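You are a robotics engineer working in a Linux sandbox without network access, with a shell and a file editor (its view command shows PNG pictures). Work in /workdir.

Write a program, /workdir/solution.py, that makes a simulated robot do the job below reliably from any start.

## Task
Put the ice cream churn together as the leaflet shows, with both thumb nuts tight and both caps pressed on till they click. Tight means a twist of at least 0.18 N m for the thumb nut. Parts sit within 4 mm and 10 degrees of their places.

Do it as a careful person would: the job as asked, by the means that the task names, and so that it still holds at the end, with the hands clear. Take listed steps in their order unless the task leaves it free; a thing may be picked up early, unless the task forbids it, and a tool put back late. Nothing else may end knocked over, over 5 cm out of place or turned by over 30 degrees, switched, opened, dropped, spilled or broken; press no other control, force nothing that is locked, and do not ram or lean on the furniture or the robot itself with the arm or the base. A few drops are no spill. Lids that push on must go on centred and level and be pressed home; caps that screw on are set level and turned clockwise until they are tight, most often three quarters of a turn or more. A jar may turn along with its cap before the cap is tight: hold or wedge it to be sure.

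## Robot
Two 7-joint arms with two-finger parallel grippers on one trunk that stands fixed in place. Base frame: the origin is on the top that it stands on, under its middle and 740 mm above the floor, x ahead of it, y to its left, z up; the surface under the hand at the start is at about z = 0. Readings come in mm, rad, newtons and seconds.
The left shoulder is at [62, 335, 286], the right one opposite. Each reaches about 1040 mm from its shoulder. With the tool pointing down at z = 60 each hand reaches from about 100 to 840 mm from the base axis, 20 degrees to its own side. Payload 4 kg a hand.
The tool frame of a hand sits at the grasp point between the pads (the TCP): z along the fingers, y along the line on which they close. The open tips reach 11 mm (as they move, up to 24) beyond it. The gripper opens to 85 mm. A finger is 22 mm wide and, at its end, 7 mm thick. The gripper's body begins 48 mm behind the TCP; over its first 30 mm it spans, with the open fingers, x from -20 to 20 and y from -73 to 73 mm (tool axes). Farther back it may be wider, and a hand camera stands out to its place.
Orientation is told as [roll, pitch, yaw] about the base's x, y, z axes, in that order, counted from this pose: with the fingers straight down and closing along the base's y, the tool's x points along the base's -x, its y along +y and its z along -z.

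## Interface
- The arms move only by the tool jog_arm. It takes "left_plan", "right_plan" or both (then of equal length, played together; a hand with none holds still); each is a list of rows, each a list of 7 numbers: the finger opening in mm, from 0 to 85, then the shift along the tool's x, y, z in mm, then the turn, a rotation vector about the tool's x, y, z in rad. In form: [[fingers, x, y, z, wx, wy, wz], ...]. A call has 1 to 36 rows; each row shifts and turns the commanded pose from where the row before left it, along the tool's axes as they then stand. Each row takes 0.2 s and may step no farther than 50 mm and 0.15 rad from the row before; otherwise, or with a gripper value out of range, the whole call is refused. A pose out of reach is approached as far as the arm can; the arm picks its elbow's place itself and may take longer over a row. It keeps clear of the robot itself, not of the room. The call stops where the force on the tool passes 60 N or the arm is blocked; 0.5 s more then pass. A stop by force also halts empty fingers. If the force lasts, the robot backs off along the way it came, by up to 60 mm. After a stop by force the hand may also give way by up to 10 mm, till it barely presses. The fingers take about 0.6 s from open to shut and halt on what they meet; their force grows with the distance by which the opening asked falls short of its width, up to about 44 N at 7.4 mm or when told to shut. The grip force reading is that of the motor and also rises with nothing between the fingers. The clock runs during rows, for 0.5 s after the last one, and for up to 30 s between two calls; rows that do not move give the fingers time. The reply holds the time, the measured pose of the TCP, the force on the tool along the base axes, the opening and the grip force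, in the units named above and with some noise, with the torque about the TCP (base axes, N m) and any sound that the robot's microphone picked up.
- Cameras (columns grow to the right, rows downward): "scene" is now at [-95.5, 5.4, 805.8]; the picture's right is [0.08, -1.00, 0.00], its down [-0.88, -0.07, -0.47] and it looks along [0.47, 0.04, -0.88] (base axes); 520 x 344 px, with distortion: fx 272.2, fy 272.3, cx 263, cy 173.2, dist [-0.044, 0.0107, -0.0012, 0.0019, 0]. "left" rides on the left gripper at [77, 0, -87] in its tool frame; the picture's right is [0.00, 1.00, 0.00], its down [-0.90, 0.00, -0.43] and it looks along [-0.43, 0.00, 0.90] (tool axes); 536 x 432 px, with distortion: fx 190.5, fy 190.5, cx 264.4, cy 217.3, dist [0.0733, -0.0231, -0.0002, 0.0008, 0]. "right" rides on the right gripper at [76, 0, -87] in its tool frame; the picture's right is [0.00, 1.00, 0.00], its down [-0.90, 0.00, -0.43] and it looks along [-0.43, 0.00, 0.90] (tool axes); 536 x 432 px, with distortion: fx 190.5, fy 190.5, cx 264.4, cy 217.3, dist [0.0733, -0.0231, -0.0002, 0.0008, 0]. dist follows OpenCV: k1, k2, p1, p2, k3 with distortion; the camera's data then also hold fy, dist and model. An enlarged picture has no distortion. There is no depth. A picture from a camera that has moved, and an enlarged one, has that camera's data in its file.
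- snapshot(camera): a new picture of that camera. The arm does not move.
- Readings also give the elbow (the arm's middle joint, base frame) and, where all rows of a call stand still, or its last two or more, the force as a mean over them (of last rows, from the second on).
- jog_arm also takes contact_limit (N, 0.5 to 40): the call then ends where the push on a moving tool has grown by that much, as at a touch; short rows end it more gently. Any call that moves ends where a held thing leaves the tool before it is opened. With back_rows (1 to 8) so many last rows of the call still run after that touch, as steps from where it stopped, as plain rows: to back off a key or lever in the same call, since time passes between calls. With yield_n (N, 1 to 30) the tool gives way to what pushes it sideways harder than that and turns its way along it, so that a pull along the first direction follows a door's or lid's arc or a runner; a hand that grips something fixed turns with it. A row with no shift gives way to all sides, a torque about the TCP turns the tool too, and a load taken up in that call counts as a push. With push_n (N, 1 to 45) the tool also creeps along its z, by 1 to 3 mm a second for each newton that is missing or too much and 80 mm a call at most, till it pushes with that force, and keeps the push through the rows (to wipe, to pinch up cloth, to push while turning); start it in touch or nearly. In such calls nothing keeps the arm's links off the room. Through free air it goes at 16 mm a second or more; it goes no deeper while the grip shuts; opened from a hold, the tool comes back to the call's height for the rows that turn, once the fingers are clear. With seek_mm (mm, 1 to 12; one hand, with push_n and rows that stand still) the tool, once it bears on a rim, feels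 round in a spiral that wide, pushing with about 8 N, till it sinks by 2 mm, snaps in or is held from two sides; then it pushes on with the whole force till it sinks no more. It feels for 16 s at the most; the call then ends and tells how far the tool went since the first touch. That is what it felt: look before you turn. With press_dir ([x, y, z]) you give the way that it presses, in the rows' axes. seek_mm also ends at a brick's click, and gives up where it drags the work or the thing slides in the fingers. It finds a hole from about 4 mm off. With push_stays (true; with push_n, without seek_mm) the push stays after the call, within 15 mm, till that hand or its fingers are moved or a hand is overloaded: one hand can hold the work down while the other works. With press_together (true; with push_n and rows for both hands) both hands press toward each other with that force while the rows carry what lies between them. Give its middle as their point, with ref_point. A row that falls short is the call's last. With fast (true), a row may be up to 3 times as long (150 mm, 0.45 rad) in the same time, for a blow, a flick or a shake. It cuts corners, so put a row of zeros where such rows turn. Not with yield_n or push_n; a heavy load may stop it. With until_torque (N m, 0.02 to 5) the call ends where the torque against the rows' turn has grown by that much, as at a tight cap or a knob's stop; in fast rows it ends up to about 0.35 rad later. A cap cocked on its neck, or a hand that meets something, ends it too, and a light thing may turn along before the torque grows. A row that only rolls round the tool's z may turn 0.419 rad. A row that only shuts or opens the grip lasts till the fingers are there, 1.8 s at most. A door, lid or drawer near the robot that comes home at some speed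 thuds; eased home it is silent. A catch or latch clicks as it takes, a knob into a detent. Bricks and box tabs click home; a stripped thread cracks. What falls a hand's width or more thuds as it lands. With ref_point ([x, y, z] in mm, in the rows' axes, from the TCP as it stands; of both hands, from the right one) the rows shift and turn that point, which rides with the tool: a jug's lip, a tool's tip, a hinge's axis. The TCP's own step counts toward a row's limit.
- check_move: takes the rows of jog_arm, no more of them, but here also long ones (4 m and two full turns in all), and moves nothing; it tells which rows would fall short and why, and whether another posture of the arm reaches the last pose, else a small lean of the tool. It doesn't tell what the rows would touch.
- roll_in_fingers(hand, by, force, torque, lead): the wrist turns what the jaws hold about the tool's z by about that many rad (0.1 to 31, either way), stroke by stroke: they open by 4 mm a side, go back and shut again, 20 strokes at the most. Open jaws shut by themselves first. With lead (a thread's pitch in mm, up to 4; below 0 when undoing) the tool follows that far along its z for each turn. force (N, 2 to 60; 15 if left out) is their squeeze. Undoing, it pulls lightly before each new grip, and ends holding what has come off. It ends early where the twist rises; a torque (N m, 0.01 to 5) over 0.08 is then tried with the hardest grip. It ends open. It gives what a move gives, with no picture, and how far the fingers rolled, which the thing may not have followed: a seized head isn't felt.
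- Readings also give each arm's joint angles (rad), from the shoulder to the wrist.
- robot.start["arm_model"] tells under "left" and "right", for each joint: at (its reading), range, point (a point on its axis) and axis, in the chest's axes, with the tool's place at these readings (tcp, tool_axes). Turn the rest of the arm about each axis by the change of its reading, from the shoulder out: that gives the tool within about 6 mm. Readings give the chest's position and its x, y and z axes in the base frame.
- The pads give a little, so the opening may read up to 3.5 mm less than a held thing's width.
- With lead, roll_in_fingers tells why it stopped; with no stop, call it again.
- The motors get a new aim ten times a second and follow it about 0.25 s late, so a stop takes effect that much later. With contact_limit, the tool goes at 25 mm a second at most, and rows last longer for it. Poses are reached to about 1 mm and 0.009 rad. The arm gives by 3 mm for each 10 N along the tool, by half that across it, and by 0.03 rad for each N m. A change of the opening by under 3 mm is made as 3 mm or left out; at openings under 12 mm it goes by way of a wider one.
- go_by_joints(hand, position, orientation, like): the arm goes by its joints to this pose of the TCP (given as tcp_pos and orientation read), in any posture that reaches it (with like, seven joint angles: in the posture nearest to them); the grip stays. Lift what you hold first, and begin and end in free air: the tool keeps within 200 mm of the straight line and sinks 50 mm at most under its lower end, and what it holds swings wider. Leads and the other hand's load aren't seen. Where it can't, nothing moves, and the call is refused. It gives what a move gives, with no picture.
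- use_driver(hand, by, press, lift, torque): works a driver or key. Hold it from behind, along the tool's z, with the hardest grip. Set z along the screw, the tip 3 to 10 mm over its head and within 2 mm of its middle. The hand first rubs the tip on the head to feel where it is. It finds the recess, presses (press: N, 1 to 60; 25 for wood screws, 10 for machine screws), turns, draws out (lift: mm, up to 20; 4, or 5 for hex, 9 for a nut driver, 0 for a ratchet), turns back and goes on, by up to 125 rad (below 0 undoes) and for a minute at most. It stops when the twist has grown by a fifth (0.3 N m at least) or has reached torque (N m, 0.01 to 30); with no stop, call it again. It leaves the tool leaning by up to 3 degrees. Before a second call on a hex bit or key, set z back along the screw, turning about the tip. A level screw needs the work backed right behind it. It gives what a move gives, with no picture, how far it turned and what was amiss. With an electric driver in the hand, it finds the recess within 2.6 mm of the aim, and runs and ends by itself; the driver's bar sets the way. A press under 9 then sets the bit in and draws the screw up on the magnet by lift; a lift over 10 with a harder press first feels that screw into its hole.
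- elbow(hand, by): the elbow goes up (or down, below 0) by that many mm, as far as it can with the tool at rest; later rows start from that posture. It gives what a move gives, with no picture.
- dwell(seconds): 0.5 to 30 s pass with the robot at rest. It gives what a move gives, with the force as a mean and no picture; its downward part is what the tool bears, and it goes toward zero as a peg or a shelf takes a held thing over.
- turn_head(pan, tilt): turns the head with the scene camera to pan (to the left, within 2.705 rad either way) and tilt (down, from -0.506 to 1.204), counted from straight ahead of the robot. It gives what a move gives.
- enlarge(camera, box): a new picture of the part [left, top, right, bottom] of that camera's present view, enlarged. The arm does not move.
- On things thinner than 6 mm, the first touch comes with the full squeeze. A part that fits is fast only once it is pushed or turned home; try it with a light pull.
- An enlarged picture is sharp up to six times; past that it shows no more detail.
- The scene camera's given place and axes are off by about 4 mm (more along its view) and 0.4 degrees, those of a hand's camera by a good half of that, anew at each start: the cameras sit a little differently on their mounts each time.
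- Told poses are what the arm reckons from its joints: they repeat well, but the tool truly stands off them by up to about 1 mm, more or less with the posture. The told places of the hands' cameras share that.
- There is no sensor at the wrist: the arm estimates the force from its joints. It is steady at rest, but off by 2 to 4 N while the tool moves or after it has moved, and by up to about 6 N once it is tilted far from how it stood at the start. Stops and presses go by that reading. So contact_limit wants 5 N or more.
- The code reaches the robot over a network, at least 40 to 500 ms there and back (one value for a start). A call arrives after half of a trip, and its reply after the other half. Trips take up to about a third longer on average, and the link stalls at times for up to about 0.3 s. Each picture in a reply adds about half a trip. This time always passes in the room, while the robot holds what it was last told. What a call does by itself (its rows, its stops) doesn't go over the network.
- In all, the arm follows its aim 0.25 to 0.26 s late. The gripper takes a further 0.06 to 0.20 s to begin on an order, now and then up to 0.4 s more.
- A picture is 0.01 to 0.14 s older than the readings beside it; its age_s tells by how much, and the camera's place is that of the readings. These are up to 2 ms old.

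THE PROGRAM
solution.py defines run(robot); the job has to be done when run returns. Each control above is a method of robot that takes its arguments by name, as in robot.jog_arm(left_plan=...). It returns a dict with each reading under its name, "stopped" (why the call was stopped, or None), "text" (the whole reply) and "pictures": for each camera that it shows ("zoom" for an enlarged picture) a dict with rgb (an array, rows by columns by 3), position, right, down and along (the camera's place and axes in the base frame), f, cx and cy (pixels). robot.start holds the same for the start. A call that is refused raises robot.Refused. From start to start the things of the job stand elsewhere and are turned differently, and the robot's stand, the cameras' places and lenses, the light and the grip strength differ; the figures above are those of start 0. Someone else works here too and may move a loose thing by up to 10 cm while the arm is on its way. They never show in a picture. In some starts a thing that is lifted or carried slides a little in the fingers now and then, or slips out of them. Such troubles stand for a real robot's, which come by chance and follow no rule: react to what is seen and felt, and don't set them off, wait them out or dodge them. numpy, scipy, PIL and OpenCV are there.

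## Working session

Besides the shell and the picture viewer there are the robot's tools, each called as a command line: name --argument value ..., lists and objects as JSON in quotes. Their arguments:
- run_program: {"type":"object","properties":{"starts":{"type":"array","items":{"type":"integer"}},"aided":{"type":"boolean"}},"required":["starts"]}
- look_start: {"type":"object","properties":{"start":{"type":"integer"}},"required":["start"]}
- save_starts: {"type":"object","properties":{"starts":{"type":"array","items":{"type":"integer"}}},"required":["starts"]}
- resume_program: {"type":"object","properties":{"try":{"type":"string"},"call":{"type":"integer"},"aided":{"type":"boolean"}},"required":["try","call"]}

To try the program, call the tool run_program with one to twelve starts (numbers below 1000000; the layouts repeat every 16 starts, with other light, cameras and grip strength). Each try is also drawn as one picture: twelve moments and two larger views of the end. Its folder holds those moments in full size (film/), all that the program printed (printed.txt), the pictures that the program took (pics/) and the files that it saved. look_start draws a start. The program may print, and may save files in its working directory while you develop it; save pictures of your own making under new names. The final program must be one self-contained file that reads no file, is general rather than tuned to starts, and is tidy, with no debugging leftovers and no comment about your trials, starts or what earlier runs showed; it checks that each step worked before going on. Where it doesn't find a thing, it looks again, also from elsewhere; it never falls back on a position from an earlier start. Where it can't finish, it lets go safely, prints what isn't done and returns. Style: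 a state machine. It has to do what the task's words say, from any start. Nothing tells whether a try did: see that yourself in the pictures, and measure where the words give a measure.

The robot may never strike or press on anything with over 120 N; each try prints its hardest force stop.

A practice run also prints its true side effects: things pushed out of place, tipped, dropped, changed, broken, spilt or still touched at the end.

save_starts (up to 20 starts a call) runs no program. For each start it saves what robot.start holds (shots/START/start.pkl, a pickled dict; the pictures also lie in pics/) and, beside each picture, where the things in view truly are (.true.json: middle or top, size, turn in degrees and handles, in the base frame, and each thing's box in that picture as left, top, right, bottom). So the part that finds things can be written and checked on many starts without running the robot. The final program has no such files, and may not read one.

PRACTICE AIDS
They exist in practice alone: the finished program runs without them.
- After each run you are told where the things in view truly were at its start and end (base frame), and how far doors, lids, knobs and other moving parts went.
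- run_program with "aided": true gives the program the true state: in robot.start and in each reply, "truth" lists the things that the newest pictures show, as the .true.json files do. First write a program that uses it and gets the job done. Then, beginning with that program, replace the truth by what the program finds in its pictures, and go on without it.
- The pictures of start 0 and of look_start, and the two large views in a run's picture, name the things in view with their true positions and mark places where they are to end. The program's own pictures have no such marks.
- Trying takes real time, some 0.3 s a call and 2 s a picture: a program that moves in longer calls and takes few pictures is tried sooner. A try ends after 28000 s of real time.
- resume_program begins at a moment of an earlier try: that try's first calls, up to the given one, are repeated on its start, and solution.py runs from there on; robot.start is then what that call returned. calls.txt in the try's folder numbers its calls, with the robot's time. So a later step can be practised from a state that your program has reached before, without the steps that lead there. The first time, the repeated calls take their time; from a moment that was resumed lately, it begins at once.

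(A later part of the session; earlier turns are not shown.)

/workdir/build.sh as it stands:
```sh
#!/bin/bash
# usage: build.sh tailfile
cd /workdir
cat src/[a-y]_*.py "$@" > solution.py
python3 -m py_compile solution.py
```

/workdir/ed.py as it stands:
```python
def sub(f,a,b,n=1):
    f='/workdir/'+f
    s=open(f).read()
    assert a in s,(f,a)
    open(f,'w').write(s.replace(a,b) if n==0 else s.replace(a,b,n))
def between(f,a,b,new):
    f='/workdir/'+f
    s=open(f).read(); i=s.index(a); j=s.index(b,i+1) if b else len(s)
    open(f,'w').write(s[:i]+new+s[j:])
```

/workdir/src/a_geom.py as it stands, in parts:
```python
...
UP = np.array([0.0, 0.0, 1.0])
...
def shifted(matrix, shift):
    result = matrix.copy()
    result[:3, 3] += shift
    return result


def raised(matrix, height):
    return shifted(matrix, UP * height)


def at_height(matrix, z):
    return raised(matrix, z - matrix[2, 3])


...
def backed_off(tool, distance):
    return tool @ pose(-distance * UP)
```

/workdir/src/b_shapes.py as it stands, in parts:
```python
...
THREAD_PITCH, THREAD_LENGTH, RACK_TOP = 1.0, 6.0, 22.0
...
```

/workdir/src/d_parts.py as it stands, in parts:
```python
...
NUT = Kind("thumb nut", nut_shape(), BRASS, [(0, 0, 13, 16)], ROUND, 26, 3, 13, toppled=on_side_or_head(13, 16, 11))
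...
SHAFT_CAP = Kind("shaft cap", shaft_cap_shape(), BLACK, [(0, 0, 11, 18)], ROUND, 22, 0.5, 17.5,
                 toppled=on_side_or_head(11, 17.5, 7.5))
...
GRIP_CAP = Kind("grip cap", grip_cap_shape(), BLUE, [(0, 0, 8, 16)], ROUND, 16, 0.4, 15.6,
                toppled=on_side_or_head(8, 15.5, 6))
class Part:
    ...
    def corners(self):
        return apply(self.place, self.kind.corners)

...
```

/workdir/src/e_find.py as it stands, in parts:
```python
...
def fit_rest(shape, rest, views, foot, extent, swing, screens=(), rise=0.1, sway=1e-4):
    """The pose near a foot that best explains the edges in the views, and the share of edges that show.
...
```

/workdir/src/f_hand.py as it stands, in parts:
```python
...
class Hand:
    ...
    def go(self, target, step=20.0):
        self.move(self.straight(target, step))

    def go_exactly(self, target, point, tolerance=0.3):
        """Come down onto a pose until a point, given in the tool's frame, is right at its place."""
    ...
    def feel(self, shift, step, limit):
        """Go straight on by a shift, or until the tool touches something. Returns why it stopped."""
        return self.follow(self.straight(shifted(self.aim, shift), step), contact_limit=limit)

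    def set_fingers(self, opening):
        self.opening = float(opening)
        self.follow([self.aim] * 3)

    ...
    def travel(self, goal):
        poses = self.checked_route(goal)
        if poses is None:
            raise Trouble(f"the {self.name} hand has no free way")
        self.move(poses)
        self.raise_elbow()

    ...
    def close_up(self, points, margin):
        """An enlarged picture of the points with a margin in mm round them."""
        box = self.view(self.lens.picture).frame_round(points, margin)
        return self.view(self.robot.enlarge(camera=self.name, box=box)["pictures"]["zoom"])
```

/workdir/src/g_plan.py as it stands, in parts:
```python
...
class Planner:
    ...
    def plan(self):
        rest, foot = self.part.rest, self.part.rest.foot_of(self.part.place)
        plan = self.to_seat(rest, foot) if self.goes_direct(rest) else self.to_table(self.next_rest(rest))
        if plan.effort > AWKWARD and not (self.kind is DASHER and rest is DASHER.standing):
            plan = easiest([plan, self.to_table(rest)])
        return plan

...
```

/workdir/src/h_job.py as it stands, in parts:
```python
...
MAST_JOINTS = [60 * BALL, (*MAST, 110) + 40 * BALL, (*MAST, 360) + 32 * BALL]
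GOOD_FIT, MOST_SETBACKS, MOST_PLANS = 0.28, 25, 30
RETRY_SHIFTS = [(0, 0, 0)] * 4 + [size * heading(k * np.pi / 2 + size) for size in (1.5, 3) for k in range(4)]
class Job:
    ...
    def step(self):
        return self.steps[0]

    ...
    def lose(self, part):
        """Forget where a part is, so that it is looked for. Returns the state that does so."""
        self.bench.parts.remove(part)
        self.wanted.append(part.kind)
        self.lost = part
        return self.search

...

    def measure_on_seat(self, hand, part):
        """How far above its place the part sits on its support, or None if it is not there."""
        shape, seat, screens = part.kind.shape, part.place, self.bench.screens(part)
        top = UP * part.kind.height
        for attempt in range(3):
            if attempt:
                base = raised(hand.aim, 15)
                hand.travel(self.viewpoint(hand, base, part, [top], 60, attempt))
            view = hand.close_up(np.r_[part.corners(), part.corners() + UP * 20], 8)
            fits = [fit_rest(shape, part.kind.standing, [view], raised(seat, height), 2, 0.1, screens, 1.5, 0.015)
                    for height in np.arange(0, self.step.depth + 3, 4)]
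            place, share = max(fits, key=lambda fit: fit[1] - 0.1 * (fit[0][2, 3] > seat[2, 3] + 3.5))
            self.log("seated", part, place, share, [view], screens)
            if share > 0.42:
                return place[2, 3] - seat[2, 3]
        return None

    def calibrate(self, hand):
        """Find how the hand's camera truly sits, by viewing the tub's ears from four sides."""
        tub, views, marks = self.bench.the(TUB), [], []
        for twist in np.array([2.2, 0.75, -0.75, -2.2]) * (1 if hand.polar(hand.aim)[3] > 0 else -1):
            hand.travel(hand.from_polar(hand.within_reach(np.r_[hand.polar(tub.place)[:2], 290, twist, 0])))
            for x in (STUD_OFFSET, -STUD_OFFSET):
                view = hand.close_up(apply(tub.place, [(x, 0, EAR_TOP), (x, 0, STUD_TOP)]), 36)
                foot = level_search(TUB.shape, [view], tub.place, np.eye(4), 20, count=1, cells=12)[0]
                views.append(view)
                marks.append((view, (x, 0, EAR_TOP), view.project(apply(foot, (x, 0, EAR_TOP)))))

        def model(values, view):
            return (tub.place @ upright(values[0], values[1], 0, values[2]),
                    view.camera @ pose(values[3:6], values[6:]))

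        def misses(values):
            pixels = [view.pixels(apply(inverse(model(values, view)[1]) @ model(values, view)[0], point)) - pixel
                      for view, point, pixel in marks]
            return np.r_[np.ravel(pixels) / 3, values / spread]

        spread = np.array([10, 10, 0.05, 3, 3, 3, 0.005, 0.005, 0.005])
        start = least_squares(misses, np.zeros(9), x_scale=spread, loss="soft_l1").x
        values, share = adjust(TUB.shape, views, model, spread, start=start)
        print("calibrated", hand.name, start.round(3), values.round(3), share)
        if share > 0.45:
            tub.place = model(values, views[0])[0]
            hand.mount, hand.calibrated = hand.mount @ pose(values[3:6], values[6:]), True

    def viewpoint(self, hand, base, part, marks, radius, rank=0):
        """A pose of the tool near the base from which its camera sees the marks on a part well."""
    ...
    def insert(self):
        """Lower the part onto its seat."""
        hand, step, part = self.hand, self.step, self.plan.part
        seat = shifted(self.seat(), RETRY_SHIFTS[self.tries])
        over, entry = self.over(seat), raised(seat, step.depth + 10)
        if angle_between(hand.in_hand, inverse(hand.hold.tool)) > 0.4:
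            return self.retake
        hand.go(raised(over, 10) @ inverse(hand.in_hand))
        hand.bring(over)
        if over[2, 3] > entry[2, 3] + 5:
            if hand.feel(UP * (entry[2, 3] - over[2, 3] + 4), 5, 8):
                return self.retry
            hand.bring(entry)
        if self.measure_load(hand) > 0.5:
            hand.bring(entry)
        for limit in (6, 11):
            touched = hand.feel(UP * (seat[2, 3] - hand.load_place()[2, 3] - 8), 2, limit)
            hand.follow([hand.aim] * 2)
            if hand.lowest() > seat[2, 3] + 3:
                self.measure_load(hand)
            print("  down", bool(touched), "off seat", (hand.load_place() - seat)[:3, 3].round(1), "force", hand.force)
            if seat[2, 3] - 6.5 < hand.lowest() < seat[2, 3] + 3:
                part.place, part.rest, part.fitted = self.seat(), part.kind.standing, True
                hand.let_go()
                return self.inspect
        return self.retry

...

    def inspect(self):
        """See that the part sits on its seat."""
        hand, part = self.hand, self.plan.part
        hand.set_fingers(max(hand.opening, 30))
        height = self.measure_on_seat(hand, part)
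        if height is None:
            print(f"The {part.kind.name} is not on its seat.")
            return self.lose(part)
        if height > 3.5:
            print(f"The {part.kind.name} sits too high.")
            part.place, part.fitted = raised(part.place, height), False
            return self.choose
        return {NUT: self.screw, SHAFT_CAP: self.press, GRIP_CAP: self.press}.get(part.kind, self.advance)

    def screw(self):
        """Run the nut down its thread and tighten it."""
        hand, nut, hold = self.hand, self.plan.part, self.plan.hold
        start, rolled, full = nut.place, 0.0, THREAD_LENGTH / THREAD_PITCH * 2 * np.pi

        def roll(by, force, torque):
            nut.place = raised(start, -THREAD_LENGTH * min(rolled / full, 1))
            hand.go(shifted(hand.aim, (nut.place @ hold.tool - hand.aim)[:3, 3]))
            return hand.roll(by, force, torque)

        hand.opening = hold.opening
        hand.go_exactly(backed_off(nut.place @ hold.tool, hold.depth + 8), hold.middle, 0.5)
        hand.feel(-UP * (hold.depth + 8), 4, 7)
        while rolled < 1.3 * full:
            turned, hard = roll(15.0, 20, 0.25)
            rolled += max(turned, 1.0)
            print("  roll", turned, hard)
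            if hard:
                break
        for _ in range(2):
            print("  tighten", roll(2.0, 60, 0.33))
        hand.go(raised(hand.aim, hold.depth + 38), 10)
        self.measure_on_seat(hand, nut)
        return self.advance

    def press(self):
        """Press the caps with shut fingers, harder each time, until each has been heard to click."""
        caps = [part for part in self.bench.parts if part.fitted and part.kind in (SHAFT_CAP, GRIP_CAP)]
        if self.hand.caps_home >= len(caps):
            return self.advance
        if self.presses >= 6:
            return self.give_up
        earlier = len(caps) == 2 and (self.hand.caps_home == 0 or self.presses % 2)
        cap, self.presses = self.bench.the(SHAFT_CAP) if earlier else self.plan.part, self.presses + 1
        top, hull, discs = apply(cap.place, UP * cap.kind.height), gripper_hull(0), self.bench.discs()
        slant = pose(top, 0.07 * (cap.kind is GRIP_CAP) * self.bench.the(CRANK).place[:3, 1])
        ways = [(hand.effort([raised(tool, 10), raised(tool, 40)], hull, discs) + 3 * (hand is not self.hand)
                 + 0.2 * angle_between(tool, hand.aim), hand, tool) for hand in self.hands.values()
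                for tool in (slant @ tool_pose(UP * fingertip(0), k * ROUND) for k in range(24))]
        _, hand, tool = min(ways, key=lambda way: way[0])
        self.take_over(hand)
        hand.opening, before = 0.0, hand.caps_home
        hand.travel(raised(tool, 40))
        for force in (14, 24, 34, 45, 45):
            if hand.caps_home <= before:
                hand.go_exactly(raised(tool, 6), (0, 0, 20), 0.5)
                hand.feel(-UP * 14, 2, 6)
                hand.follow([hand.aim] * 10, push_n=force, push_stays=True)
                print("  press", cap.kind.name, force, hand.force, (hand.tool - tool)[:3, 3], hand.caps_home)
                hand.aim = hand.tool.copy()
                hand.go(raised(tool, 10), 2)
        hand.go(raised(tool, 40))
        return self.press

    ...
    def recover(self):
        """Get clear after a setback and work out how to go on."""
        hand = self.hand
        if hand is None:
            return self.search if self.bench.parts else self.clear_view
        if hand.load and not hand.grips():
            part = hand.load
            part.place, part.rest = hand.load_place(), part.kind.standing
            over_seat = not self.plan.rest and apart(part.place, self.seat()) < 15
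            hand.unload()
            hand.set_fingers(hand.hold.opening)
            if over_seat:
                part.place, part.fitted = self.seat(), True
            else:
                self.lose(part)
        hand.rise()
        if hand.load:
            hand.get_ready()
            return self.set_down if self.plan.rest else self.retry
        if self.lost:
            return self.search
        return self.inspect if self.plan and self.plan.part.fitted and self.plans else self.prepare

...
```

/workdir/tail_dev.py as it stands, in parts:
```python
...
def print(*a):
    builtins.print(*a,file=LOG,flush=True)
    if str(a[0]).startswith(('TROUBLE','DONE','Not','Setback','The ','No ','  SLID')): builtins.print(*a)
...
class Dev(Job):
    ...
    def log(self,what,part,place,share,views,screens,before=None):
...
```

```bash
cd /workdir; cut -c1-230 runs/037_start19/log.txt | tail -n +17; cat mont.py
```

```text
    posture 97 right [ 0.79  0.6  -0.97  0.92  0.51  1.82  1.88]
calibrated right [ 0.37  0.04  0.01  1.75 -0.09  1.9  -0.    0.    0.  ] [ 0.31  0.05  0.01  0.59 -1.19  2.   -0.01  0.01  0.01] 0.861660442058955
PLAN cream can right effort 1.5 rest 0 polar [  0.75 390.06 106.48   0.29   0.  ] spot None call 114 t 126.8
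[0] locate cream can 0.77 at [390.4 -97.2   0. ] 59.3 moved [-3.2 -1.3  0. ] [-0.  0. -0.] | true-mine [-0.4 -0.8 -0. ] yaw -22.0 tilt 0 z [0.0, 106.0]
PLAN cream can right effort 1.5 rest 0 polar [  0.74 387.39 106.52   0.29  -0.  ] spot None call 118 t 133.5
[1] locate cream can 0.77 at [390.5 -97.5   0.1] 59.3 moved [-0.3 -0.3  0. ] [-0.  0. -0.] | true-mine [-0.5 -0.5 -0.1] yaw -22.0 tilt 0 z [0.0, 106.0]
[2] locate cream can 0.7 at [390.4 -97.2   0.1] 59.3 moved [0.3 0.2 0. ] [-0.  0. -0.] | true-mine [-0.4 -0.8 -0.1] yaw -22.0 tilt 0 z [0.0, 106.0]
gap 3.5 force [ 0.9  0.4 -0.1] tool [-0.65  0.28 -0.76]
[3] held cream can 0.8 at [389.2 -97.6   0.3] 59.5 moved [-1.  -0.   0.2] [-0.2  0.3 -0. ] | true-mine [-0.2 -0.7 -0.3] yaw -23.0 tilt 0 z [0.0, 106.0]
[4] locate tub 0.86 at [240.8 134.3  -0.1] 127.9 moved [-0.3 -0.  -0.1] [-0. -0. -0.] | true-mine [ 0.2 -0.3  0.1] yaw -52.0 tilt 0 z [0.0, 162.0]
[5] held cream can 0.7 at [325.1 162.6 212.2] 127.6 moved [ 0.2  0.5 -0.3] [ 0.3 -0.1  0. ] | true-mine [ 0.4 -0.7 -0.2] yaw 45.0 tilt 1 z [211.0, 319.0]
[6] held cream can 0.77 at [241.1 134.2  43. ] 127.7 moved [ 0.1  0.2 -0. ] [ 0.1 -0.   0. ] | true-mine [ 0.8 -0.3 -0. ] yaw 45.0 tilt 0 z [42.0, 149.0]
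  down True off seat [-0.4 -0.1  0.4] force [ 0.1 -0.9 -1.9]
[7] seated cream can 0.85 at [241.2 134.1  12.1] 127.9 moved [-0.4 -0.1  0.3] [-0.3  0.1  0. ] | true-mine [ 0.1 -0.  -0.1] yaw 45.0 tilt 0 z [12.0, 118.0]
PLAN dasher left effort 2.0 rest 0 polar [ -1.54 483.25 164.5   -0.81  -0.  ] spot None call 150 t 181.5
[8] locate dasher 0.79 at [  81.5 -152.    -0. ] -135.1 moved [ 0.4  5.3 -0. ] [ 0.   0.  -0.3] | true-mine [-0.5 -0.   0. ] yaw 45.0 tilt 0 z [0.0, 167.0]
PLAN dasher left effort 1.6 rest 0 polar [ -1.53 487.39 164.49  -0.83  -0.  ] spot None call 160 t 210.5
[9] locate dasher 0.81 at [  81.5 -152.1   -0. ] -135.0 moved [ 0.1  0.  -0. ] [0.  0.  0.1] | true-mine [-0.5  0.1  0. ] yaw 45.0 tilt 0 z [0.0, 167.0]
[10] locate dasher 0.74 at [  81.5 -152.    -0. ] -135.0 moved [ 0.  -0.1 -0. ] [0. 0. 0.] | true-mine [-0.5  0.   0. ] yaw 45.0 tilt 0 z [0.0, 167.0]
gap 4.8 force [-0.1  1.2  1.1] tool [ 0.75 -0.75 -0.26]
[11] held dasher 0.73 at [  81.8 -151.9   -0. ] -135.0 moved [-0.3 -0.6  0. ] [-0.2  0.1 -0. ] | true-mine [0.1 0.4 0. ] yaw 45.0 tilt 0 z [0.0, 167.0]
[12] locate cream can 0.8 at [240.7 134.1  11.8] 127.9 moved [-0.1  0.2 -0. ] [ 0. -0.  0.] | true-mine [ 0.3 -0.1  0.2] yaw 45.0 tilt 0 z [12.0, 118.0]
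[13] held dasher 0.6 at [251.6 179.5 143.3] -52.3 moved [0.3 0.6 0.1] [ 0.2 -0.1 -0. ] | true-mine [-0.4 -0.1 -0.3] yaw 128.0 tilt 0 z [143.0, 310.0]
[14] held dasher 0.66 at [240.9 133.8  48.6] -52.2 moved [ 0.2 -0.  -0.1] [-0.  -0.1  0. ] | true-mine [-0.3 -0.   0.4] yaw 128.0 tilt 0 z [48.0, 215.0]
  down True off seat [ 0.6 -0.3  0.2] force [-0.7  0.4  0.4]
[15] seated dasher 0.89 at [240.9 134.4  18.9] -52.4 moved [-0.1  0.3  3. ] [ 0.1  0.6 -0.3] | true-mine [-0.4  0.5 -2.9] yaw 128.0 tilt 0 z [16.0, 183.0]
PLAN scraper left effort 7.9 rest 0 polar [ -1.41 565.42  88.54   2.2    0.  ] spot None call 192 t 260.1
[16] locate scraper 0.58 at [ 156.7 -225.8   22. ] 44.8 moved [ 0.1 -5.6  0. ] [ 0.  -0.  -0.5] | true-mine [-0.7 -0.2  0.5] yaw 45.0 tilt 0 z [22.0, 79.0]
PLAN scraper left effort 8.0 rest 0 polar [ -1.35 614.88  88.54   2.14   0.  ] spot None call 196 t 266.4
[17] locate scraper 0.53 at [ 199.  -268.1   22. ] 44.6 moved [-0.2 -5.4 -0. ] [ 0.   0.  -0.6] | true-mine [-1.  -0.9  0.5] yaw 45.0 tilt 0 z [22.0, 79.0]
PLAN scraper left effort 12.2 rest 0 polar [ -1.34 617.42  88.53  -1.02  -0.  ] spot None call 200 t 268.8
    ? left hand would fall short: row 21, 22, 23 (row 21: the arm would meet the other arm; short by 24.0 mm and 0.0 rad; another posture of the arm reaches the last pose)
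    ? left hand would fall short: row 21, 22, 23 (row 21: the arm would meet the other arm; short by 22.0 mm and 0.0 rad; another posture of the arm reaches the last pose)
    ? left hand would fall short: row 21, 22, 23 (row 21: the arm would meet the other arm; short by 22.0 mm and 0.0 rad; another posture of the arm reaches the last pose)
    ? left hand would fall short: row 21, 22, 23 (row 21: the arm would meet the other arm; short by 25.0 mm and 0.0 rad; another posture of the arm reaches the last pose)
PLAN scraper left effort 15.4 rest 0 polar [ -1.35 619.53  88.53   2.13   0.  ] spot None call 204 t 268.8
[18] locate scraper 0.53 at [ 199.2 -268.3   22. ] 44.9 moved [ 0.  -0.2  0. ] [ 0.  -0.   0.2] | true-mine [-1.2 -0.7  0.5] yaw 45.0 tilt 0 z [22.0, 79.0]
[19] locate scraper 0.66 at [ 199.2 -268.    22. ] 45.5 moved [0.2 0.2 0. ] [ 0.  -0.   0.6] | true-mine [-1.2 -1.   0.5] yaw 45.0 tilt 0 z [22.0, 79.0]
gap 12.2 force [ 0.2 -0.2  1.1] tool [ 0.08  0.25 -0.48]
[20] held scraper 0.57 at [ 199.5 -267.9   22. ] 45.5 moved [ 0.3 -0.4 -0. ] [-0.3  0.  -0.1] | true-mine [-1.4 -1.1  0.5] yaw 45.0 tilt 0 z [22.0, 79.0]
[21] locate dasher 0.79 at [241.4 132.9  15.8] -52.4 moved [ 1.3 -0.2 -0. ] [-0.2 -0.2 -0.3] | true-mine [-0.4  0.7  0.2] yaw 128.0 tilt 0 z [16.0, 183.0]
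[22] held scraper 0.55 at [213.5 111.9 141.3] -52.0 moved [-0.8 -0.  -0.5] [-0.   0.4 -0. ] | true-mine [-0.5  0.1  0.2] yaw -52.0 tilt 0 z [142.0, 199.0]
[23] held scraper 0.54 at [261.3 107.6 105.5] -52.5 moved [0.5 0.1 0. ] [ 0.2 -0.6  0. ] | true-mine [-0.9  0.3  1. ] yaw -53.0 tilt 1 z [106.0, 163.0]
  down True off seat [-0.5 -0.1 -0.5] force [ 0.2 -1.1  0.6]
[24] seated scraper 0.84 at [260.1 105.8  52.4] -52.8 moved [ 1.3 -1.9  2.4] [-1.4 -0.6 -0.4] | true-mine [-0.5  2.6 -2.9] yaw -53.0 tilt 0 z [50.0, 107.0]
PLAN scraper left effort 12.9 rest 0 polar [ -1.41 569.89  88.55   2.19   0.  ] spot None call 237 t 318.7
[25] locate scraper 0.66 at [ 156.7 -225.9   22. ] 44.7 moved [-0.1 -0.  -0. ] [ 0.   0.  -0.1] | true-mine [-0.7 -0.1  0.5] yaw 45.0 tilt 0 z [22.0, 79.0]
[26] locate scraper 0.7 at [ 156.8 -225.8   22. ] 44.9 moved [ 0.2 -0.   0. ] [-0.  -0.   0.2] | true-mine [-0.8 -0.2  0.5] yaw 45.0 tilt 0 z [22.0, 79.0]
gap 12.2 force [ 0.  -0.3 -0.1] tool [0.11 0.28 0.04]
[27] held scraper 0.44 at [ 156.7 -226.1   22. ] 44.9 moved [-0.3 -0.4 -0. ] [-0.3  0.3 -0.1] | true-mine [-1.7 -0.   0.5] yaw 45.0 tilt 0 z [22.0, 79.0]
[28] locate dasher 0.73 at [240.5 133.7  15.8] -53.2 moved [-1.1 -0.2  0. ] [ 0.3  0.4 -0.8] | true-mine [0.4 0.6 0.2] yaw 127.0 tilt 0 z [16.0, 183.0]
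[29] held scraper 0.59 at [246.7 215.7 143.4] -52.6 moved [-0.1 -0.  -0.2] [-0. -0.  0.] | true-mine [0.1 0.3 0.1] yaw -52.0 tilt 0 z [143.0, 200.0]
[30] held scraper 0.56 at [221.1 158.7 105.4] -53.0 moved [ 0.2 -0.1 -0.4] [-0.1 -0.6  0. ] | true-mine [0.1 0.2 0.1] yaw -53.0 tilt 0 z [106.0, 163.0]
  down True off seat [ 0.7  0.  -0.6] force [ 0.4 -1.4  0.8]
[31] seated scraper 0.56 at [222.7 157.1  70.6] -52.1 moved [ 2.4 -0.1 20.7] [-0.5 -0.3  1. ] | true-mine [ -1.8   2.7 -20.1] yaw -53.0 tilt 0 z [50.0, 107.0]
The scraper sits too high.
PLAN scraper left effort 7.6 rest 0 polar [ -0.83 235.42 137.15  -0.09   0.  ] spot None call 267 t 367.7
[32] locate scraper 0.54 at [227.9 150.9  70.6] -51.9 moved [10.4  0.4 -0. ] [-0.  -0.   1.3] | true-mine [ -6.9   9.1 -20.1] yaw -53.0 tilt 0 z [50.0, 107.0]
PLAN scraper right effort 11.1 rest 0 polar [  1.24 511.15 137.15   1.    -0.  ] spot None call 271 t 372.1
[33] locate scraper 0.22 at [227.7 149.6  70.6] 123.6 moved [-0.9  0.9  0. ] [-0.  -0.  -4.5] | true-mine [ -6.7  10.4 -20.1] yaw -53.0 tilt 0 z [50.0, 107.0]
The scraper is not where it was.
    posture 594 left [ 0.77  0.5  -0.93  1.33  0.39  1.5  -0.34]
    posture 662 left [-0.3   0.49 -1.01  1.37  0.41  1.5  -0.36]
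found scraper rest 0 [ 153.6 -230.9   22. ] 29 | true-mine [105.4 339.9  28.5] yaw -53.0 tilt 0 z [50.0, 107.0] call 722
PLAN scraper left effort 13.7 rest 0 polar [ -1.41 573.96  88.54   1.92   0.  ] spot None call 723 t 712.1
found scraper rest 1 [ 145.5 -264.2   28. ] 135 | true-mine [133.6 353.   51. ] yaw -53.0 tilt 0 z [50.0, 107.0] call 731
[34] locate scraper 0.32 at [ 145.5 -264.3   28. ] -135.1 moved [ 0.   0.  -0.1] [-0.  0. -0.] | true-mine [133.6 353.1  51. ] yaw -53.0 tilt 0 z [50.0, 107.0]
No hand can take the scraper.
Not done: scraper, lid, bridge, collar, thumb nut, thumb nut, crank arm, shaft cap, crank grip, grip cap.
import sys,glob
from PIL import Image, ImageDraw
out=sys.argv[1]; cols=int(sys.argv[2]); files=sys.argv[3:]
ims=[Image.open(f).convert('RGB') for f in files]
w=max(i.width for i in ims); h=max(i.height for i in ims)
rows=(len(ims)+cols-1)//cols
W=Image.new('RGB',(w*cols,h*rows))
d=ImageDraw.Draw(W)
for k,i in enumerate(ims):
    W.paste(i,(w*(k%cols),h*(k//cols))); d.text((w*(k%cols)+2,h*(k//cols)+2),files[k].split('/')[-1][:-4],fill=(255,255,0))
W.save(out)
```

```bash
cd /workdir && R=runs/037_start19; python3 mont.py m.png 2 $R/fit015.jpg $R/fit024.jpg $R/fit031.jpg $R/fit032.jpg; ls $R | head -5; ls $R/pics | wc -l
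```

```text
calls.txt
film
film.png
fit000.jpg
fit001.jpg
952
```

View /workdir/m.png

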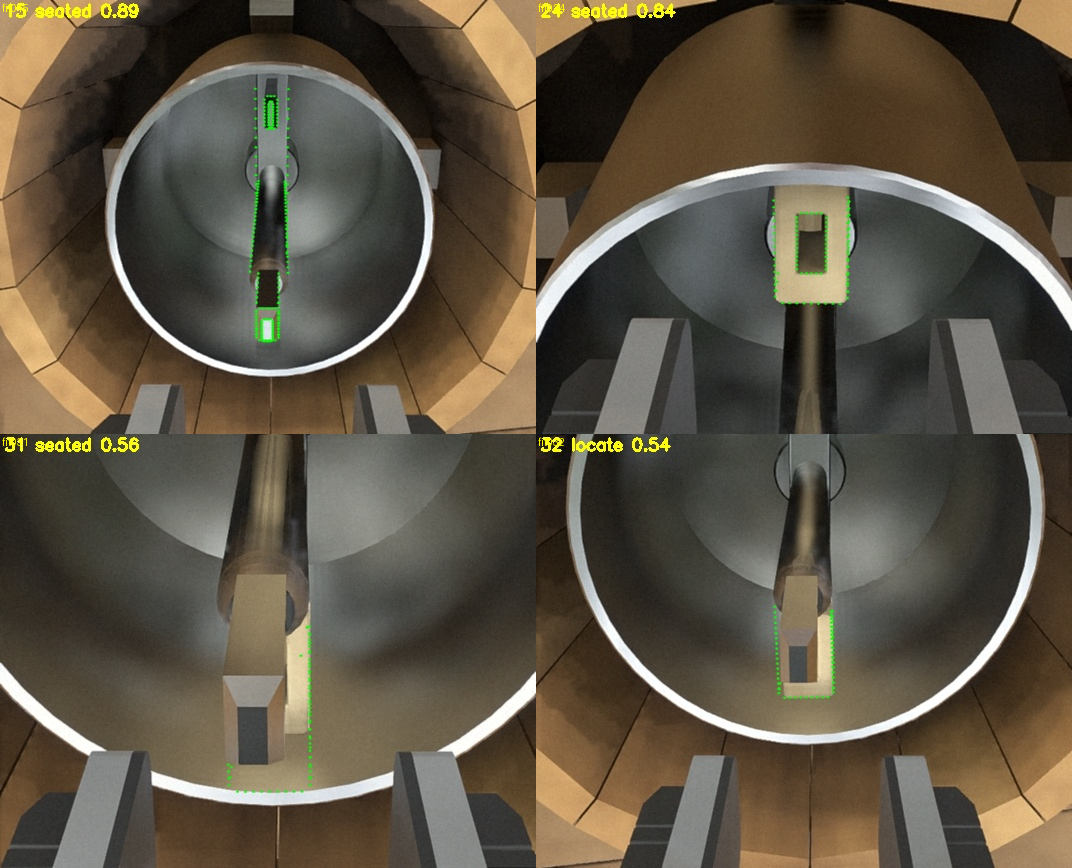

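```bash
cd /workdir && grep -h -i -E "roll|tighten|twist" runs/030_*/log.txt | cut -c1-330 | head -40
```

```text
    * 385 fingers rolled: 14.992 | strokes: 6
  roll 14.992 False
    * 387 fingers rolled: 13.439 | strokes: 5
  roll 13.439 False
    * 389 fingers rolled: 9.756 | strokes: 6 | stopped: the twist at the wrist rose to the torque asked for
  roll 9.756 True
    * 391 fingers rolled: 0.384 | strokes: 2 | stopped: the twist at the wrist rose to the torque asked for
  tighten (0.384, True)
    * 393 fingers rolled: 0.017 | strokes: 2 | stopped: the twist at the wrist rose to the torque asked for
  tighten (0.017, True)
    * 426 fingers rolled: 14.992 | strokes: 6
  roll 14.992 False
    * 428 fingers rolled: 13.963 | strokes: 5
  roll 13.963 False
    * 430 fingers rolled: 8.762 | strokes: 5 | stopped: the twist at the wrist rose to the torque asked for
  roll 8.762 True
    * 432 fingers rolled: 0.838 | strokes: 2 | stopped: the twist at the wrist rose to the torque asked for
  tighten (0.838, True)
    * 434 fingers rolled: 0.017 | strokes: 2 | stopped: the twist at the wrist rose to the torque asked for
  tighten (0.017, True)
    * 304 fingers rolled: 14.992 | strokes: 6
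  roll 14.992 False
    * 306 fingers rolled: 14.137 | strokes: 6
  roll 14.137 False
    * 308 fingers rolled: 8.988 | strokes: 5 | stopped: the twist at the wrist rose to the torque asked for
  roll 8.988 True
    * 310 fingers rolled: 0.995 | strokes: 4 | stopped: the twist at the wrist rose to the torque asked for
  tighten (0.995, True)
    * 312 fingers rolled: 0.995 | strokes: 4 | stopped: the twist at the wrist rose to the torque asked for
  tighten (0.995, True)
    * 348 fingers rolled: 14.992 | strokes: 6
  roll 14.992 False
    * 350 fingers rolled: 13.614 | strokes: 5
  roll 13.614 False
    * 352 fingers rolled: 9.006 | strokes: 5 | stopped: the twist at the wrist rose to the torque asked for
  roll 9.006 True
    * 354 fingers rolled: 0.367 | strokes: 2 | stopped: the twist at the wrist rose to the torque asked for
  tighten (0.367, True)
    * 356 fingers rolled: 1.274 | strokes: 4 | stopped: the twist at the wrist rose to the torque asked for
  tighten (1.274, True)
```

```bash
cd /workdir && python3 - <<'EOF'
from ed import *
between('src/h_job.py','    def measure_on_seat(self','    def calibrate(self','''    def height_on_seat(self, hand, part):
        """How far above its seat the part is seen, or None. Unless it shows on the seat, more views are taken."""
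        shape, seat, screens = part.kind.shape, part.place, self.bench.screens(part)
        base, views = raised(hand.aim, 15), []
        for rank in range(3):
            if rank:
                hand.travel(self.viewpoint(hand, base, part, [UP * part.kind.height], 60, rank))
            views.append(hand.close_up(np.r_[part.corners(), part.corners() + UP * 20], 8))
            for used in (views[-1:], views)[:len(views)]:
                fits = [fit_rest(shape, part.kind.standing, used, raised(seat, height), 1.5, 0.06, screens, 1.5, 0.01)
                        for height in np.arange(0, self.step.depth + 3, 4)]
                place, share = max(fits, key=lambda fit: fit[1] - 0.1 * (fit[0][2, 3] > seat[2, 3] + SEATED))
                self.log("seated", part, place, share, used, screens)
                height = place[2, 3] - seat[2, 3]
                if share > CLEAR_FIT and height < SEATED:
                    return height
        return height if share > CLEAR_FIT else None

''')
sub('src/h_job.py','GOOD_FIT, MOST_SETBACKS, MOST_PLANS = 0.28, 25, 30','GOOD_FIT, CLEAR_FIT, SEATED = 0.28, 0.43, 3.5\nMOST_SETBACKS, MOST_PLANS = 25, 30')
sub('src/h_job.py','''        if share > 0.45:
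            tub.place''','''        if share > CLEAR_FIT:
            tub.place''')
between('src/h_job.py','    def inspect(self):','    def press(self):','''    def inspect(self):
        """See that the part sits on its seat. One that was felt to land there may be hidden."""
        hand, part = self.hand, self.plan.part
        hand.set_fingers(max(hand.opening, 30))
        height = self.height_on_seat(hand, part)
        if height is None and part.upset:
            print(f"The {part.kind.name} is not on its seat.")
            return self.lose(part)
        part.upset = False
        if height is not None and height >= SEATED:
            print(f"The {part.kind.name} sits too high.")
            part.place, part.fitted = raised(part.place, height), False
            return self.choose
        self.tries = 0
        return {NUT: self.screw, SHAFT_CAP: self.press, GRIP_CAP: self.press}.get(part.kind, self.advance)

    def screw(self):
        """Run the nut down its thread, until the twist rises, and tighten it."""
        hand, nut, hold = self.hand, self.plan.part, self.plan.hold
        bottom = self.seat()[2, 3] - THREAD_LENGTH

        def roll(by, force, torque):
            hand.go(shifted(hand.aim, (nut.place @ hold.tool - hand.aim)[:3, 3]))
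            turned, hard = hand.roll(by, force, torque)
            nut.place = at_height(nut.place, max(nut.place[2, 3] - THREAD_PITCH * turned / (2 * np.pi), bottom))
            print("  roll", turned, hard)
            return hard

        hand.opening, above = hold.opening, backed_off(nut.place @ hold.tool, hold.depth + 8)
        hand.travel(raised(above, 30))
        hand.go_exactly(above, hold.middle, 0.5)
        hand.feel(-UP * (hold.depth + 8), 4, 7)
        for _ in range(5):
            if roll(15.0, 20, 0.25):
                break
        roll(2.0, 60, TIGHT)
        tight = roll(2.0, 60, TIGHT)
        hand.go(raised(hand.aim, hold.depth + 38), 10)
        self.tries += 1
        if self.tries < 3 and not (tight and nut.place[2, 3] < bottom + 1.5):
            return self.screw
        return self.advance if tight else self.give_up

''')
sub('src/h_job.py','MOST_SETBACKS, MOST_PLANS = 25, 30','TIGHT, MOST_SETBACKS, MOST_PLANS = 0.33, 25, 30')
sub('src/h_job.py','''                part.place, part.rest, part.fitted = self.seat(), part.kind.standing, True
''','''                part.place, part.rest, part.fitted, part.upset = self.seat(), part.kind.standing, True, False
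''')
sub('src/h_job.py','''                part.place, part.fitted = self.seat(), True
            else:''','''                part.place, part.fitted, part.upset = self.seat(), True, True
            else:''')
EOF
./build.sh tail_dev.py && python3 lint.py
```

```text
unknown attrs ['records']
unused attrs []
unused globals ['run', 'true_place']
long lines [2109, 2111, 2121, 2122, 2124, 2128, 2131, 2134, 2156] lines 2163
```

run_program --starts '[19,37,40]' --aided true

```text
start 19: the program ran to its end; ended at 1539 s after 691 calls; force stops 0; side effects: none; picture: runs/038_start19/film.png
truly, at the start (base frame, mm): churn tub middle [241.0, 134.0, 81.0], turned -52.0 degrees; cream can middle [390.0, -98.0, 53.0], turned -22.0 degrees; dasher shaft middle [81.0, -152.0, 83.0], turned 45.0 degrees; can lid middle [297.0, -201.0, 13.0], turned -50.0 degrees; wooden scraper middle [198.0, -269.0, 51.0], turned 45.0 degrees; wooden scraper middle [156.0, -226.0, 51.0], turned 45.0 degrees; bridge bar middle [555.0, 436.0, 5.0], turned 41.0 degrees; bearing collar middle [491.0, 69.0, 4.0], turned 101.0 degrees; crank arm middle [548.0, 228.0, 37.0], turned -164.0 degrees; crank grip middle [577.0, 367.0, 25.0], turned -104.0 degrees; thumb nut middle [475.0, 164.0, 8.0], turned -171.0 degrees; thumb nut middle [668.0, 156.0, 8.0], turned -114.0 degrees; shaft cap middle [380.0, 49.0, 9.0], turned -81.0 degrees; grip cap middle [298.0, 259.0, 8.0], turned -68.0 degrees; leaflet middle [417.0, 507.0, 133.0], turned 43.0 degrees
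truly, at the end (base frame, mm): churn tub middle [241.0, 135.0, 81.0], turned -52.0 degrees; cream can middle [241.0, 134.0, 65.0], turned 75.0 degrees; can lid middle [240.0, 134.0, 124.0], turned 1.0 degrees; bridge bar middle [240.0, 135.0, 143.0], turned -52.0 degrees; bearing collar middle [240.0, 135.0, 152.0], turned 76.0 degrees; crank arm middle [221.0, 161.0, 192.0], turned 126.0 degrees; crank grip middle [201.0, 189.0, 194.0], turned -142.0 degrees; thumb nut middle [180.0, 212.0, 156.0], turned -135.0 degrees; thumb nut middle [303.0, 57.0, 156.0], turned -172.0 degrees; shaft cap middle [240.0, 135.0, 181.0], turned -90.0 degrees; grip cap middle [199.0, 190.0, 227.0], turned -137.0 degrees; leaflet middle [417.0, 507.0, 133.0], turned 43.0 degrees
Setback: the cream can is no longer where it was.
  SLID dasher 0.2 0.45115479189124624 0.6338679331722126 [-0.74  0.37 -1.01]
  SLID scraper 0.2 0.23381133423353004 0.49456702061415014 [-1.24  1.34 -6.8 ]
The scraper did not go in.
The churn is put together.

start 37: the program ran to its end; ended at 291 s after 231 calls; force stops 0; side effects: none; picture: runs/038_start37/film.png
truly, at the start (base frame, mm): churn tub middle [222.0, 106.0, 81.0], turned -23.0 degrees; cream can middle [177.0, -118.0, 53.0], turned 167.0 degrees; dasher shaft middle [165.0, -250.0, 83.0], turned 90.0 degrees; can lid middle [331.0, -107.0, 13.0], turned -119.0 degrees; wooden scraper middle [330.0, -250.0, 51.0], turned 90.0 degrees; wooden scraper middle [270.0, -250.0, 51.0], turned 90.0 degrees; bridge bar middle [174.0, 429.0, 5.0], turned 98.0 degrees; bearing collar middle [310.0, 327.0, 4.0], turned -149.0 degrees; crank arm middle [393.0, 36.0, 37.0], turned -85.0 degrees; crank grip middle [394.0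, 457.0, 25.0], turned 35.0 degrees; thumb nut middle [259.0, 558.0, 8.0], turned 103.0 degrees; thumb nut middle [396.0, 253.0, 8.0], turned 87.0 degrees; shaft cap middle [299.0, 447.0, 9.0], turned -135.0 degrees; grip cap middle [227.0, 269.0, 8.0], turned -95.0 degrees
truly, at the end (base frame, mm): churn tub middle [222.0, 106.0, 81.0], turned -23.0 degrees; cream can middle [223.0, 105.0, 65.0], turned 161.0 degrees; dasher shaft middle [165.0, -250.0, 83.0], turned 90.0 degrees; can lid middle [331.0, -107.0, 13.0], turned -119.0 degrees; wooden scraper middle [330.0, -250.0, 51.0], turned 90.0 degrees; wooden scraper middle [270.0, -250.0, 51.0], turned 90.0 degrees; bridge bar middle [174.0, 429.0, 5.0], turned 98.0 degrees; bearing collar middle [310.0, 327.0, 4.0], turned -149.0 degrees; crank arm middle [393.0, 36.0, 37.0], turned -85.0 degrees; crank grip middle [394.0, 457.0, 25.0], turned 35.0 degrees; thumb nut middle [259.0, 558.0, 8.0], turned 103.0 degrees; thumb nut middle [396.0, 253.0, 8.0], turned 87.0 degrees; shaft cap middle [299.0, 447.0, 9.0], turned -135.0 degrees
The cream can is not where it was.
The dasher is not where it was.
No hand can take the dasher.
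Not done: dasher, scraper, scraper, lid, bridge, collar, thumb nut, thumb nut, crank arm, shaft cap, crank grip, grip cap.

start 40: the program ran to its end; ended at 826 s after 638 calls; force stops 0; side effects: none; picture: runs/038_start40/film.png
truly, at the start (base frame, mm): churn tub middle [209.0, -209.0, 81.0], turned -90.0 degrees; cream can middle [331.0, 11.0, 53.0], turned -178.0 degrees; dasher shaft middle [235.0, 150.0, 83.0], turned -90.0 degrees; can lid middle [142.0, 20.0, 13.0], turned 92.0 degrees; wooden scraper middle [70.0, 150.0, 51.0], turned -90.0 degrees; wooden scraper middle [130.0, 150.0, 51.0], turned -90.0 degrees; bridge bar middle [238.0, -477.0, 5.0], turned -96.0 degrees; bearing collar middle [131.0, -707.0, 4.0], turned -178.0 degrees; crank arm middle [60.0, -146.0, 37.0], turned 50.0 degrees; crank grip middle [301.0, -665.0, 25.0], turned 67.0 degrees; thumb nut middle [377.0, -172.0, 8.0], turned 63.0 degrees; thumb nut middle [99.0, -595.0, 8.0], turned -14.0 degrees; shaft cap middle [90.0, -547.0, 9.0], turned 124.0 degrees; grip cap middle [171.0, -533.0, 8.0], turned 124.0 degrees
truly, at the end (base frame, mm): churn tub middle [209.0, -209.0, 81.0], turned -90.0 degrees; cream can middle [209.0, -208.0, 65.0], turned 153.0 degrees; dasher shaft middle [209.0, -208.0, 99.0], turned -90.0 degrees; can lid middle [209.0, -208.0, 124.0], turned 47.0 degrees; wooden scraper middle [209.0, -175.0, 79.0], turned 89.0 degrees; wooden scraper middle [209.0, -239.0, 79.0], turned -89.0 degrees; bridge bar middle [210.0, -208.0, 143.0], turned 90.0 degrees; bearing collar middle [249.0, -618.0, 4.0], turned -151.0 degrees; crank arm middle [60.0, -146.0, 37.0], turned 50.0 degrees; crank grip middle [301.0,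 -665.0, 25.0], turned 67.0 degrees; thumb nut middle [377.0, -172.0, 8.0], turned 63.0 degrees; thumb nut middle [99.0, -595.0, 8.0], turned -14.0 degrees; grip cap middle [171.0, -533.0, 8.0], turned 124.0 degrees; leaflet middle [487.0, -463.0, 133.0], turned -99.0 degrees
The scraper did not go in.
  SLID scraper 0.2 0.10715570420636904 0.38570246102584826 [ 0.13 -4.64  3.53]
  SLID scraper 0.2 0.20270264107890587 0.29196964513111445 [-0.04 -1.75  1.48]
The scraper did not go in.
  SLID scraper 0.2 0.2524406862661477 0.5186967576214373 [ 0.31  9.59 -6.19]
  SLID scraper 0.2 0.5339831543204376 0.6371105641527961 [-0.33 -1.97  3.25]
  SLID lid 0.2 0.5971036665672047 0.711227666853769 [-0.09  0.64 -0.71]
Setback: the collar slipped out of the right hand.
No hand can take the collar.
Not done: collar, thumb nut, thumb nut, crank arm, shaft cap, crank grip, grip cap.
```

```bash
cd /workdir; cut -c1-220 runs/038_start37/log.txt | tail -n +1
```

```text
found rack rest 0 [ 169.  -244.6    0. ] 0  call 26
found cream can rest 0 [ 182.3 -113.     0. ] 14 | true-mine [-5.3 -5.   0. ] yaw 167.0 tilt 0 z [0.0, 106.0] call 29
found lid rest 0 [ 337.4 -101.     0. ] 0 | true-mine [-6.4 -6.   0.5] yaw -119.0 tilt 0 z [0.0, 25.0] call 32
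found crank grip rest 0 [398.5 467.3   0. ] 0 | true-mine [ -4.5 -10.3   0. ] yaw 35.0 tilt 0 z [0.0, 50.0] call 41
found thumb nut rest 0 [261.7 569.1   0. ] 0 | true-mine [ -2.7 -11.1   0. ] yaw 103.0 tilt 0 z [0.0, 16.0] call 44
found thumb nut rest 0 [401.2 261.9   0. ] 0 | true-mine [-5.2 -8.9  0. ] yaw 87.0 tilt 0 z [0.0, 16.0] call 47
found collar rest 0 [313.8 335.3   0. ] 0 | true-mine [-3.8 -8.3  0. ] yaw -149.0 tilt 0 z [0.0, 8.0] call 50
found shaft cap rest 0 [302.5 456.5   0. ] 0 | true-mine [-3.5 -9.5  0. ] yaw -135.0 tilt 0 z [0.0, 18.0] call 53
found grip cap rest 0 [231.1 276.7   0. ] 0 | true-mine [-4.1 -7.7  0. ] yaw -95.0 tilt 0 z [0.0, 16.0] call 56
found tub rest 0 [220.  109.5   0. ] 157 | true-mine [ 2.  -3.5  0. ] yaw -23.0 tilt 0 z [0.0, 162.0] call 69
found crank arm rest 0 [398.9  72.5   0. ] -85 | true-mine [-8.8 -5.2  0. ] yaw -85.0 tilt 0 z [0.0, 74.0] call 80
found bridge rest 0 [175.1 425.9   0. ] 98 | true-mine [-1.1  3.1  0. ] yaw 98.0 tilt 0 z [0.0, 10.0] call 89
    posture 98 left [-0.14 -0.06 -1.    1.95 -0.05  1.23  0.87]
    posture 102 left [-0.33 -0.09 -1.15  1.95 -0.09  1.23 -0.57]
    posture 106 left [-0.73 -0.34 -1.26  1.95 -0.34  1.32 -1.66]
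calibrated left [-4.42  2.81 -0.   -0.63 -0.74  2.55  0.   -0.   -0.  ] [-4.37  2.79 -0.   -0.23 -0.69  2.85  0.   -0.   -0.  ] 0.8824492149669387
    posture 125 right [ 0.63  0.57 -1.    1.4   0.48  1.42  0.34]
calibrated right [ 1.72 -0.12 -0.01  0.37  1.59 -1.59 -0.    0.    0.  ] [ 1.66 -0.12 -0.01  1.04  1.14 -1.66 -0.   -0.    0.01] 0.7707090933124179
PLAN cream can left effort 2.1 rest 0 polar [ -1.4  441.64 106.48  -0.44  -0.  ] spot None call 135 t 146.2
[0] locate cream can 0.09 at [ 167.8 -129.9    0. ] -105.7 moved [20.2 -9.4  0. ] [ 0.  0. -0.] | true-mine [-66.8  69.9  -0. ] yaw 167.0 tilt 0 z [0.0, 106.0]
The cream can is not where it was.
found cream can rest 0 [100.8 -60.5   0. ] 14 | true-mine [0.2 0.5 0. ] yaw 167.0 tilt 0 z [0.0, 106.0] call 156
PLAN cream can left effort 1.9 rest 0 polar [ -1.51 442.69 106.48   1.24   0.  ] spot None call 157 t 187.4
found cream can rest 0 [100.1 -60.    0. ] -16 | true-mine [0.9 0.  0. ] yaw 167.0 tilt 0 z [0.0, 106.0] call 161
[1] locate cream can 0.71 at [100.  -60.   -0.1] -15.7 moved [-0.1 -0.  -0.1] [-0. -0.  0.] | true-mine [1.  0.  0.1] yaw 167.0 tilt 0 z [0.0, 106.0]
[2] locate cream can 0.82 at [ 99.8 -60.1  -0.2] -15.7 moved [-0.1 -0.1 -0. ] [ 0. -0.  0.] | true-mine [1.2 0.1 0.2] yaw 167.0 tilt 0 z [0.0, 106.0]
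gap 4.0 force [-2.3 -1.2 -0.2] tool [ 0.57 -0.5  -0.11]
[3] held cream can 0.87 at [ 99.8 -60.4  -0.1] -15.7 moved [0.1 0.2 0. ] [ 0.  -0.2  0. ] | true-mine [1.2 0.4 0.1] yaw 168.0 tilt 0 z [0.0, 106.0]
[4] locate tub 0.9 at [222.9 105.5   0.1] 157.2 moved [-1.5 -0.1  0.1] [-0.   0.   0.8] | true-mine [-0.9  0.5 -0.1] yaw -23.0 tilt 0 z [0.0, 162.0]
[5] held cream can 0.74 at [227.5 195.7 210.3] -23.6 moved [ 0.2 -0.4 -0.4] [-0.3 -0.  -0. ] | true-mine [ 0.2 -0.1 -0.3] yaw 160.0 tilt 1 z [210.0, 317.0]
[6] held cream can 0.8 at [222.9 105.2  42.9] -23.1 moved [ 0.1 -0.3  0.1] [-0.1 -0.  -0. ] | true-mine [0.  0.6 0.1] yaw 160.0 tilt 0 z [43.0, 149.0]
  down True off seat [-0.5 -0.6 -0. ] force [-0.2  1.4 -3.3]
[7] seated cream can 0.78 at [222.9 104.7  11.7] -22.8 moved [ 0.3 -0.8 -0.3] [ 0.  -0.1  0. ] | true-mine [0.2 0.3 0.3] yaw 161.0 tilt 0 z [12.0, 118.0]
PLAN dasher left effort 4.8 rest 0 polar [ -1.39 589.49 166.2   -0.18   0.2 ] spot None call 190 t 240.7
[8] locate dasher 0.26 at [ 169.1 -256.2    0. ] -90.0 moved [11.6 -0.   0. ] [ 0.   0.  -0.4] | true-mine [-4.1  6.2 -0. ] yaw 90.0 tilt 0 z [0.0, 167.0]
The dasher is not where it was.
found dasher rest 0 [ 165.4 -250.8    0. ] 90 | true-mine [-0.4  0.8  0. ] yaw 90.0 tilt 0 z [0.0, 167.0] call 214
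PLAN dasher left effort 6.1 rest 0 polar [ -1.4  594.91 166.2   -0.17   0.2 ] spot None call 215 t 261.4
found dasher rest 1 [ 166.1 -296.9    5.6] 90 | true-mine [ -1.1 -36.1  77.4] yaw 90.0 tilt 0 z [0.0, 167.0] call 219
[9] locate dasher 0.35 at [ 165.9 -296.8    5.6] 179.9 moved [ 0.3 -0.   0.1] [ 0.  -0.1 -0. ] | true-mine [ -1.  -36.2  77.4] yaw 90.0 tilt 0 z [0.0, 167.0]
PLAN dasher left effort 7.0 rest 1 polar [ -1.36 509.82  26.48  -0.21   0.7 ] spot None call 220 t 265.3
found dasher rest 1 [ 167.6 -150.8    5.6] -90 | true-mine [ -2.1 -16.2  77.4] yaw 90.0 tilt 0 z [0.0, 167.0] call 226
[10] locate dasher 0.35 at [ 167.  -150.7    5.6] -0.1 moved [-0.6 -0.  -0.1] [-0.   0.2  0. ] | true-mine [ -1.8 -16.3  77.4] yaw 90.0 tilt 0 z [0.0, 167.0]
No hand can take the dasher.
Not done: dasher, scraper, scraper, lid, bridge, collar, thumb nut, thumb nut, crank arm, shaft cap, crank grip, grip cap.
```

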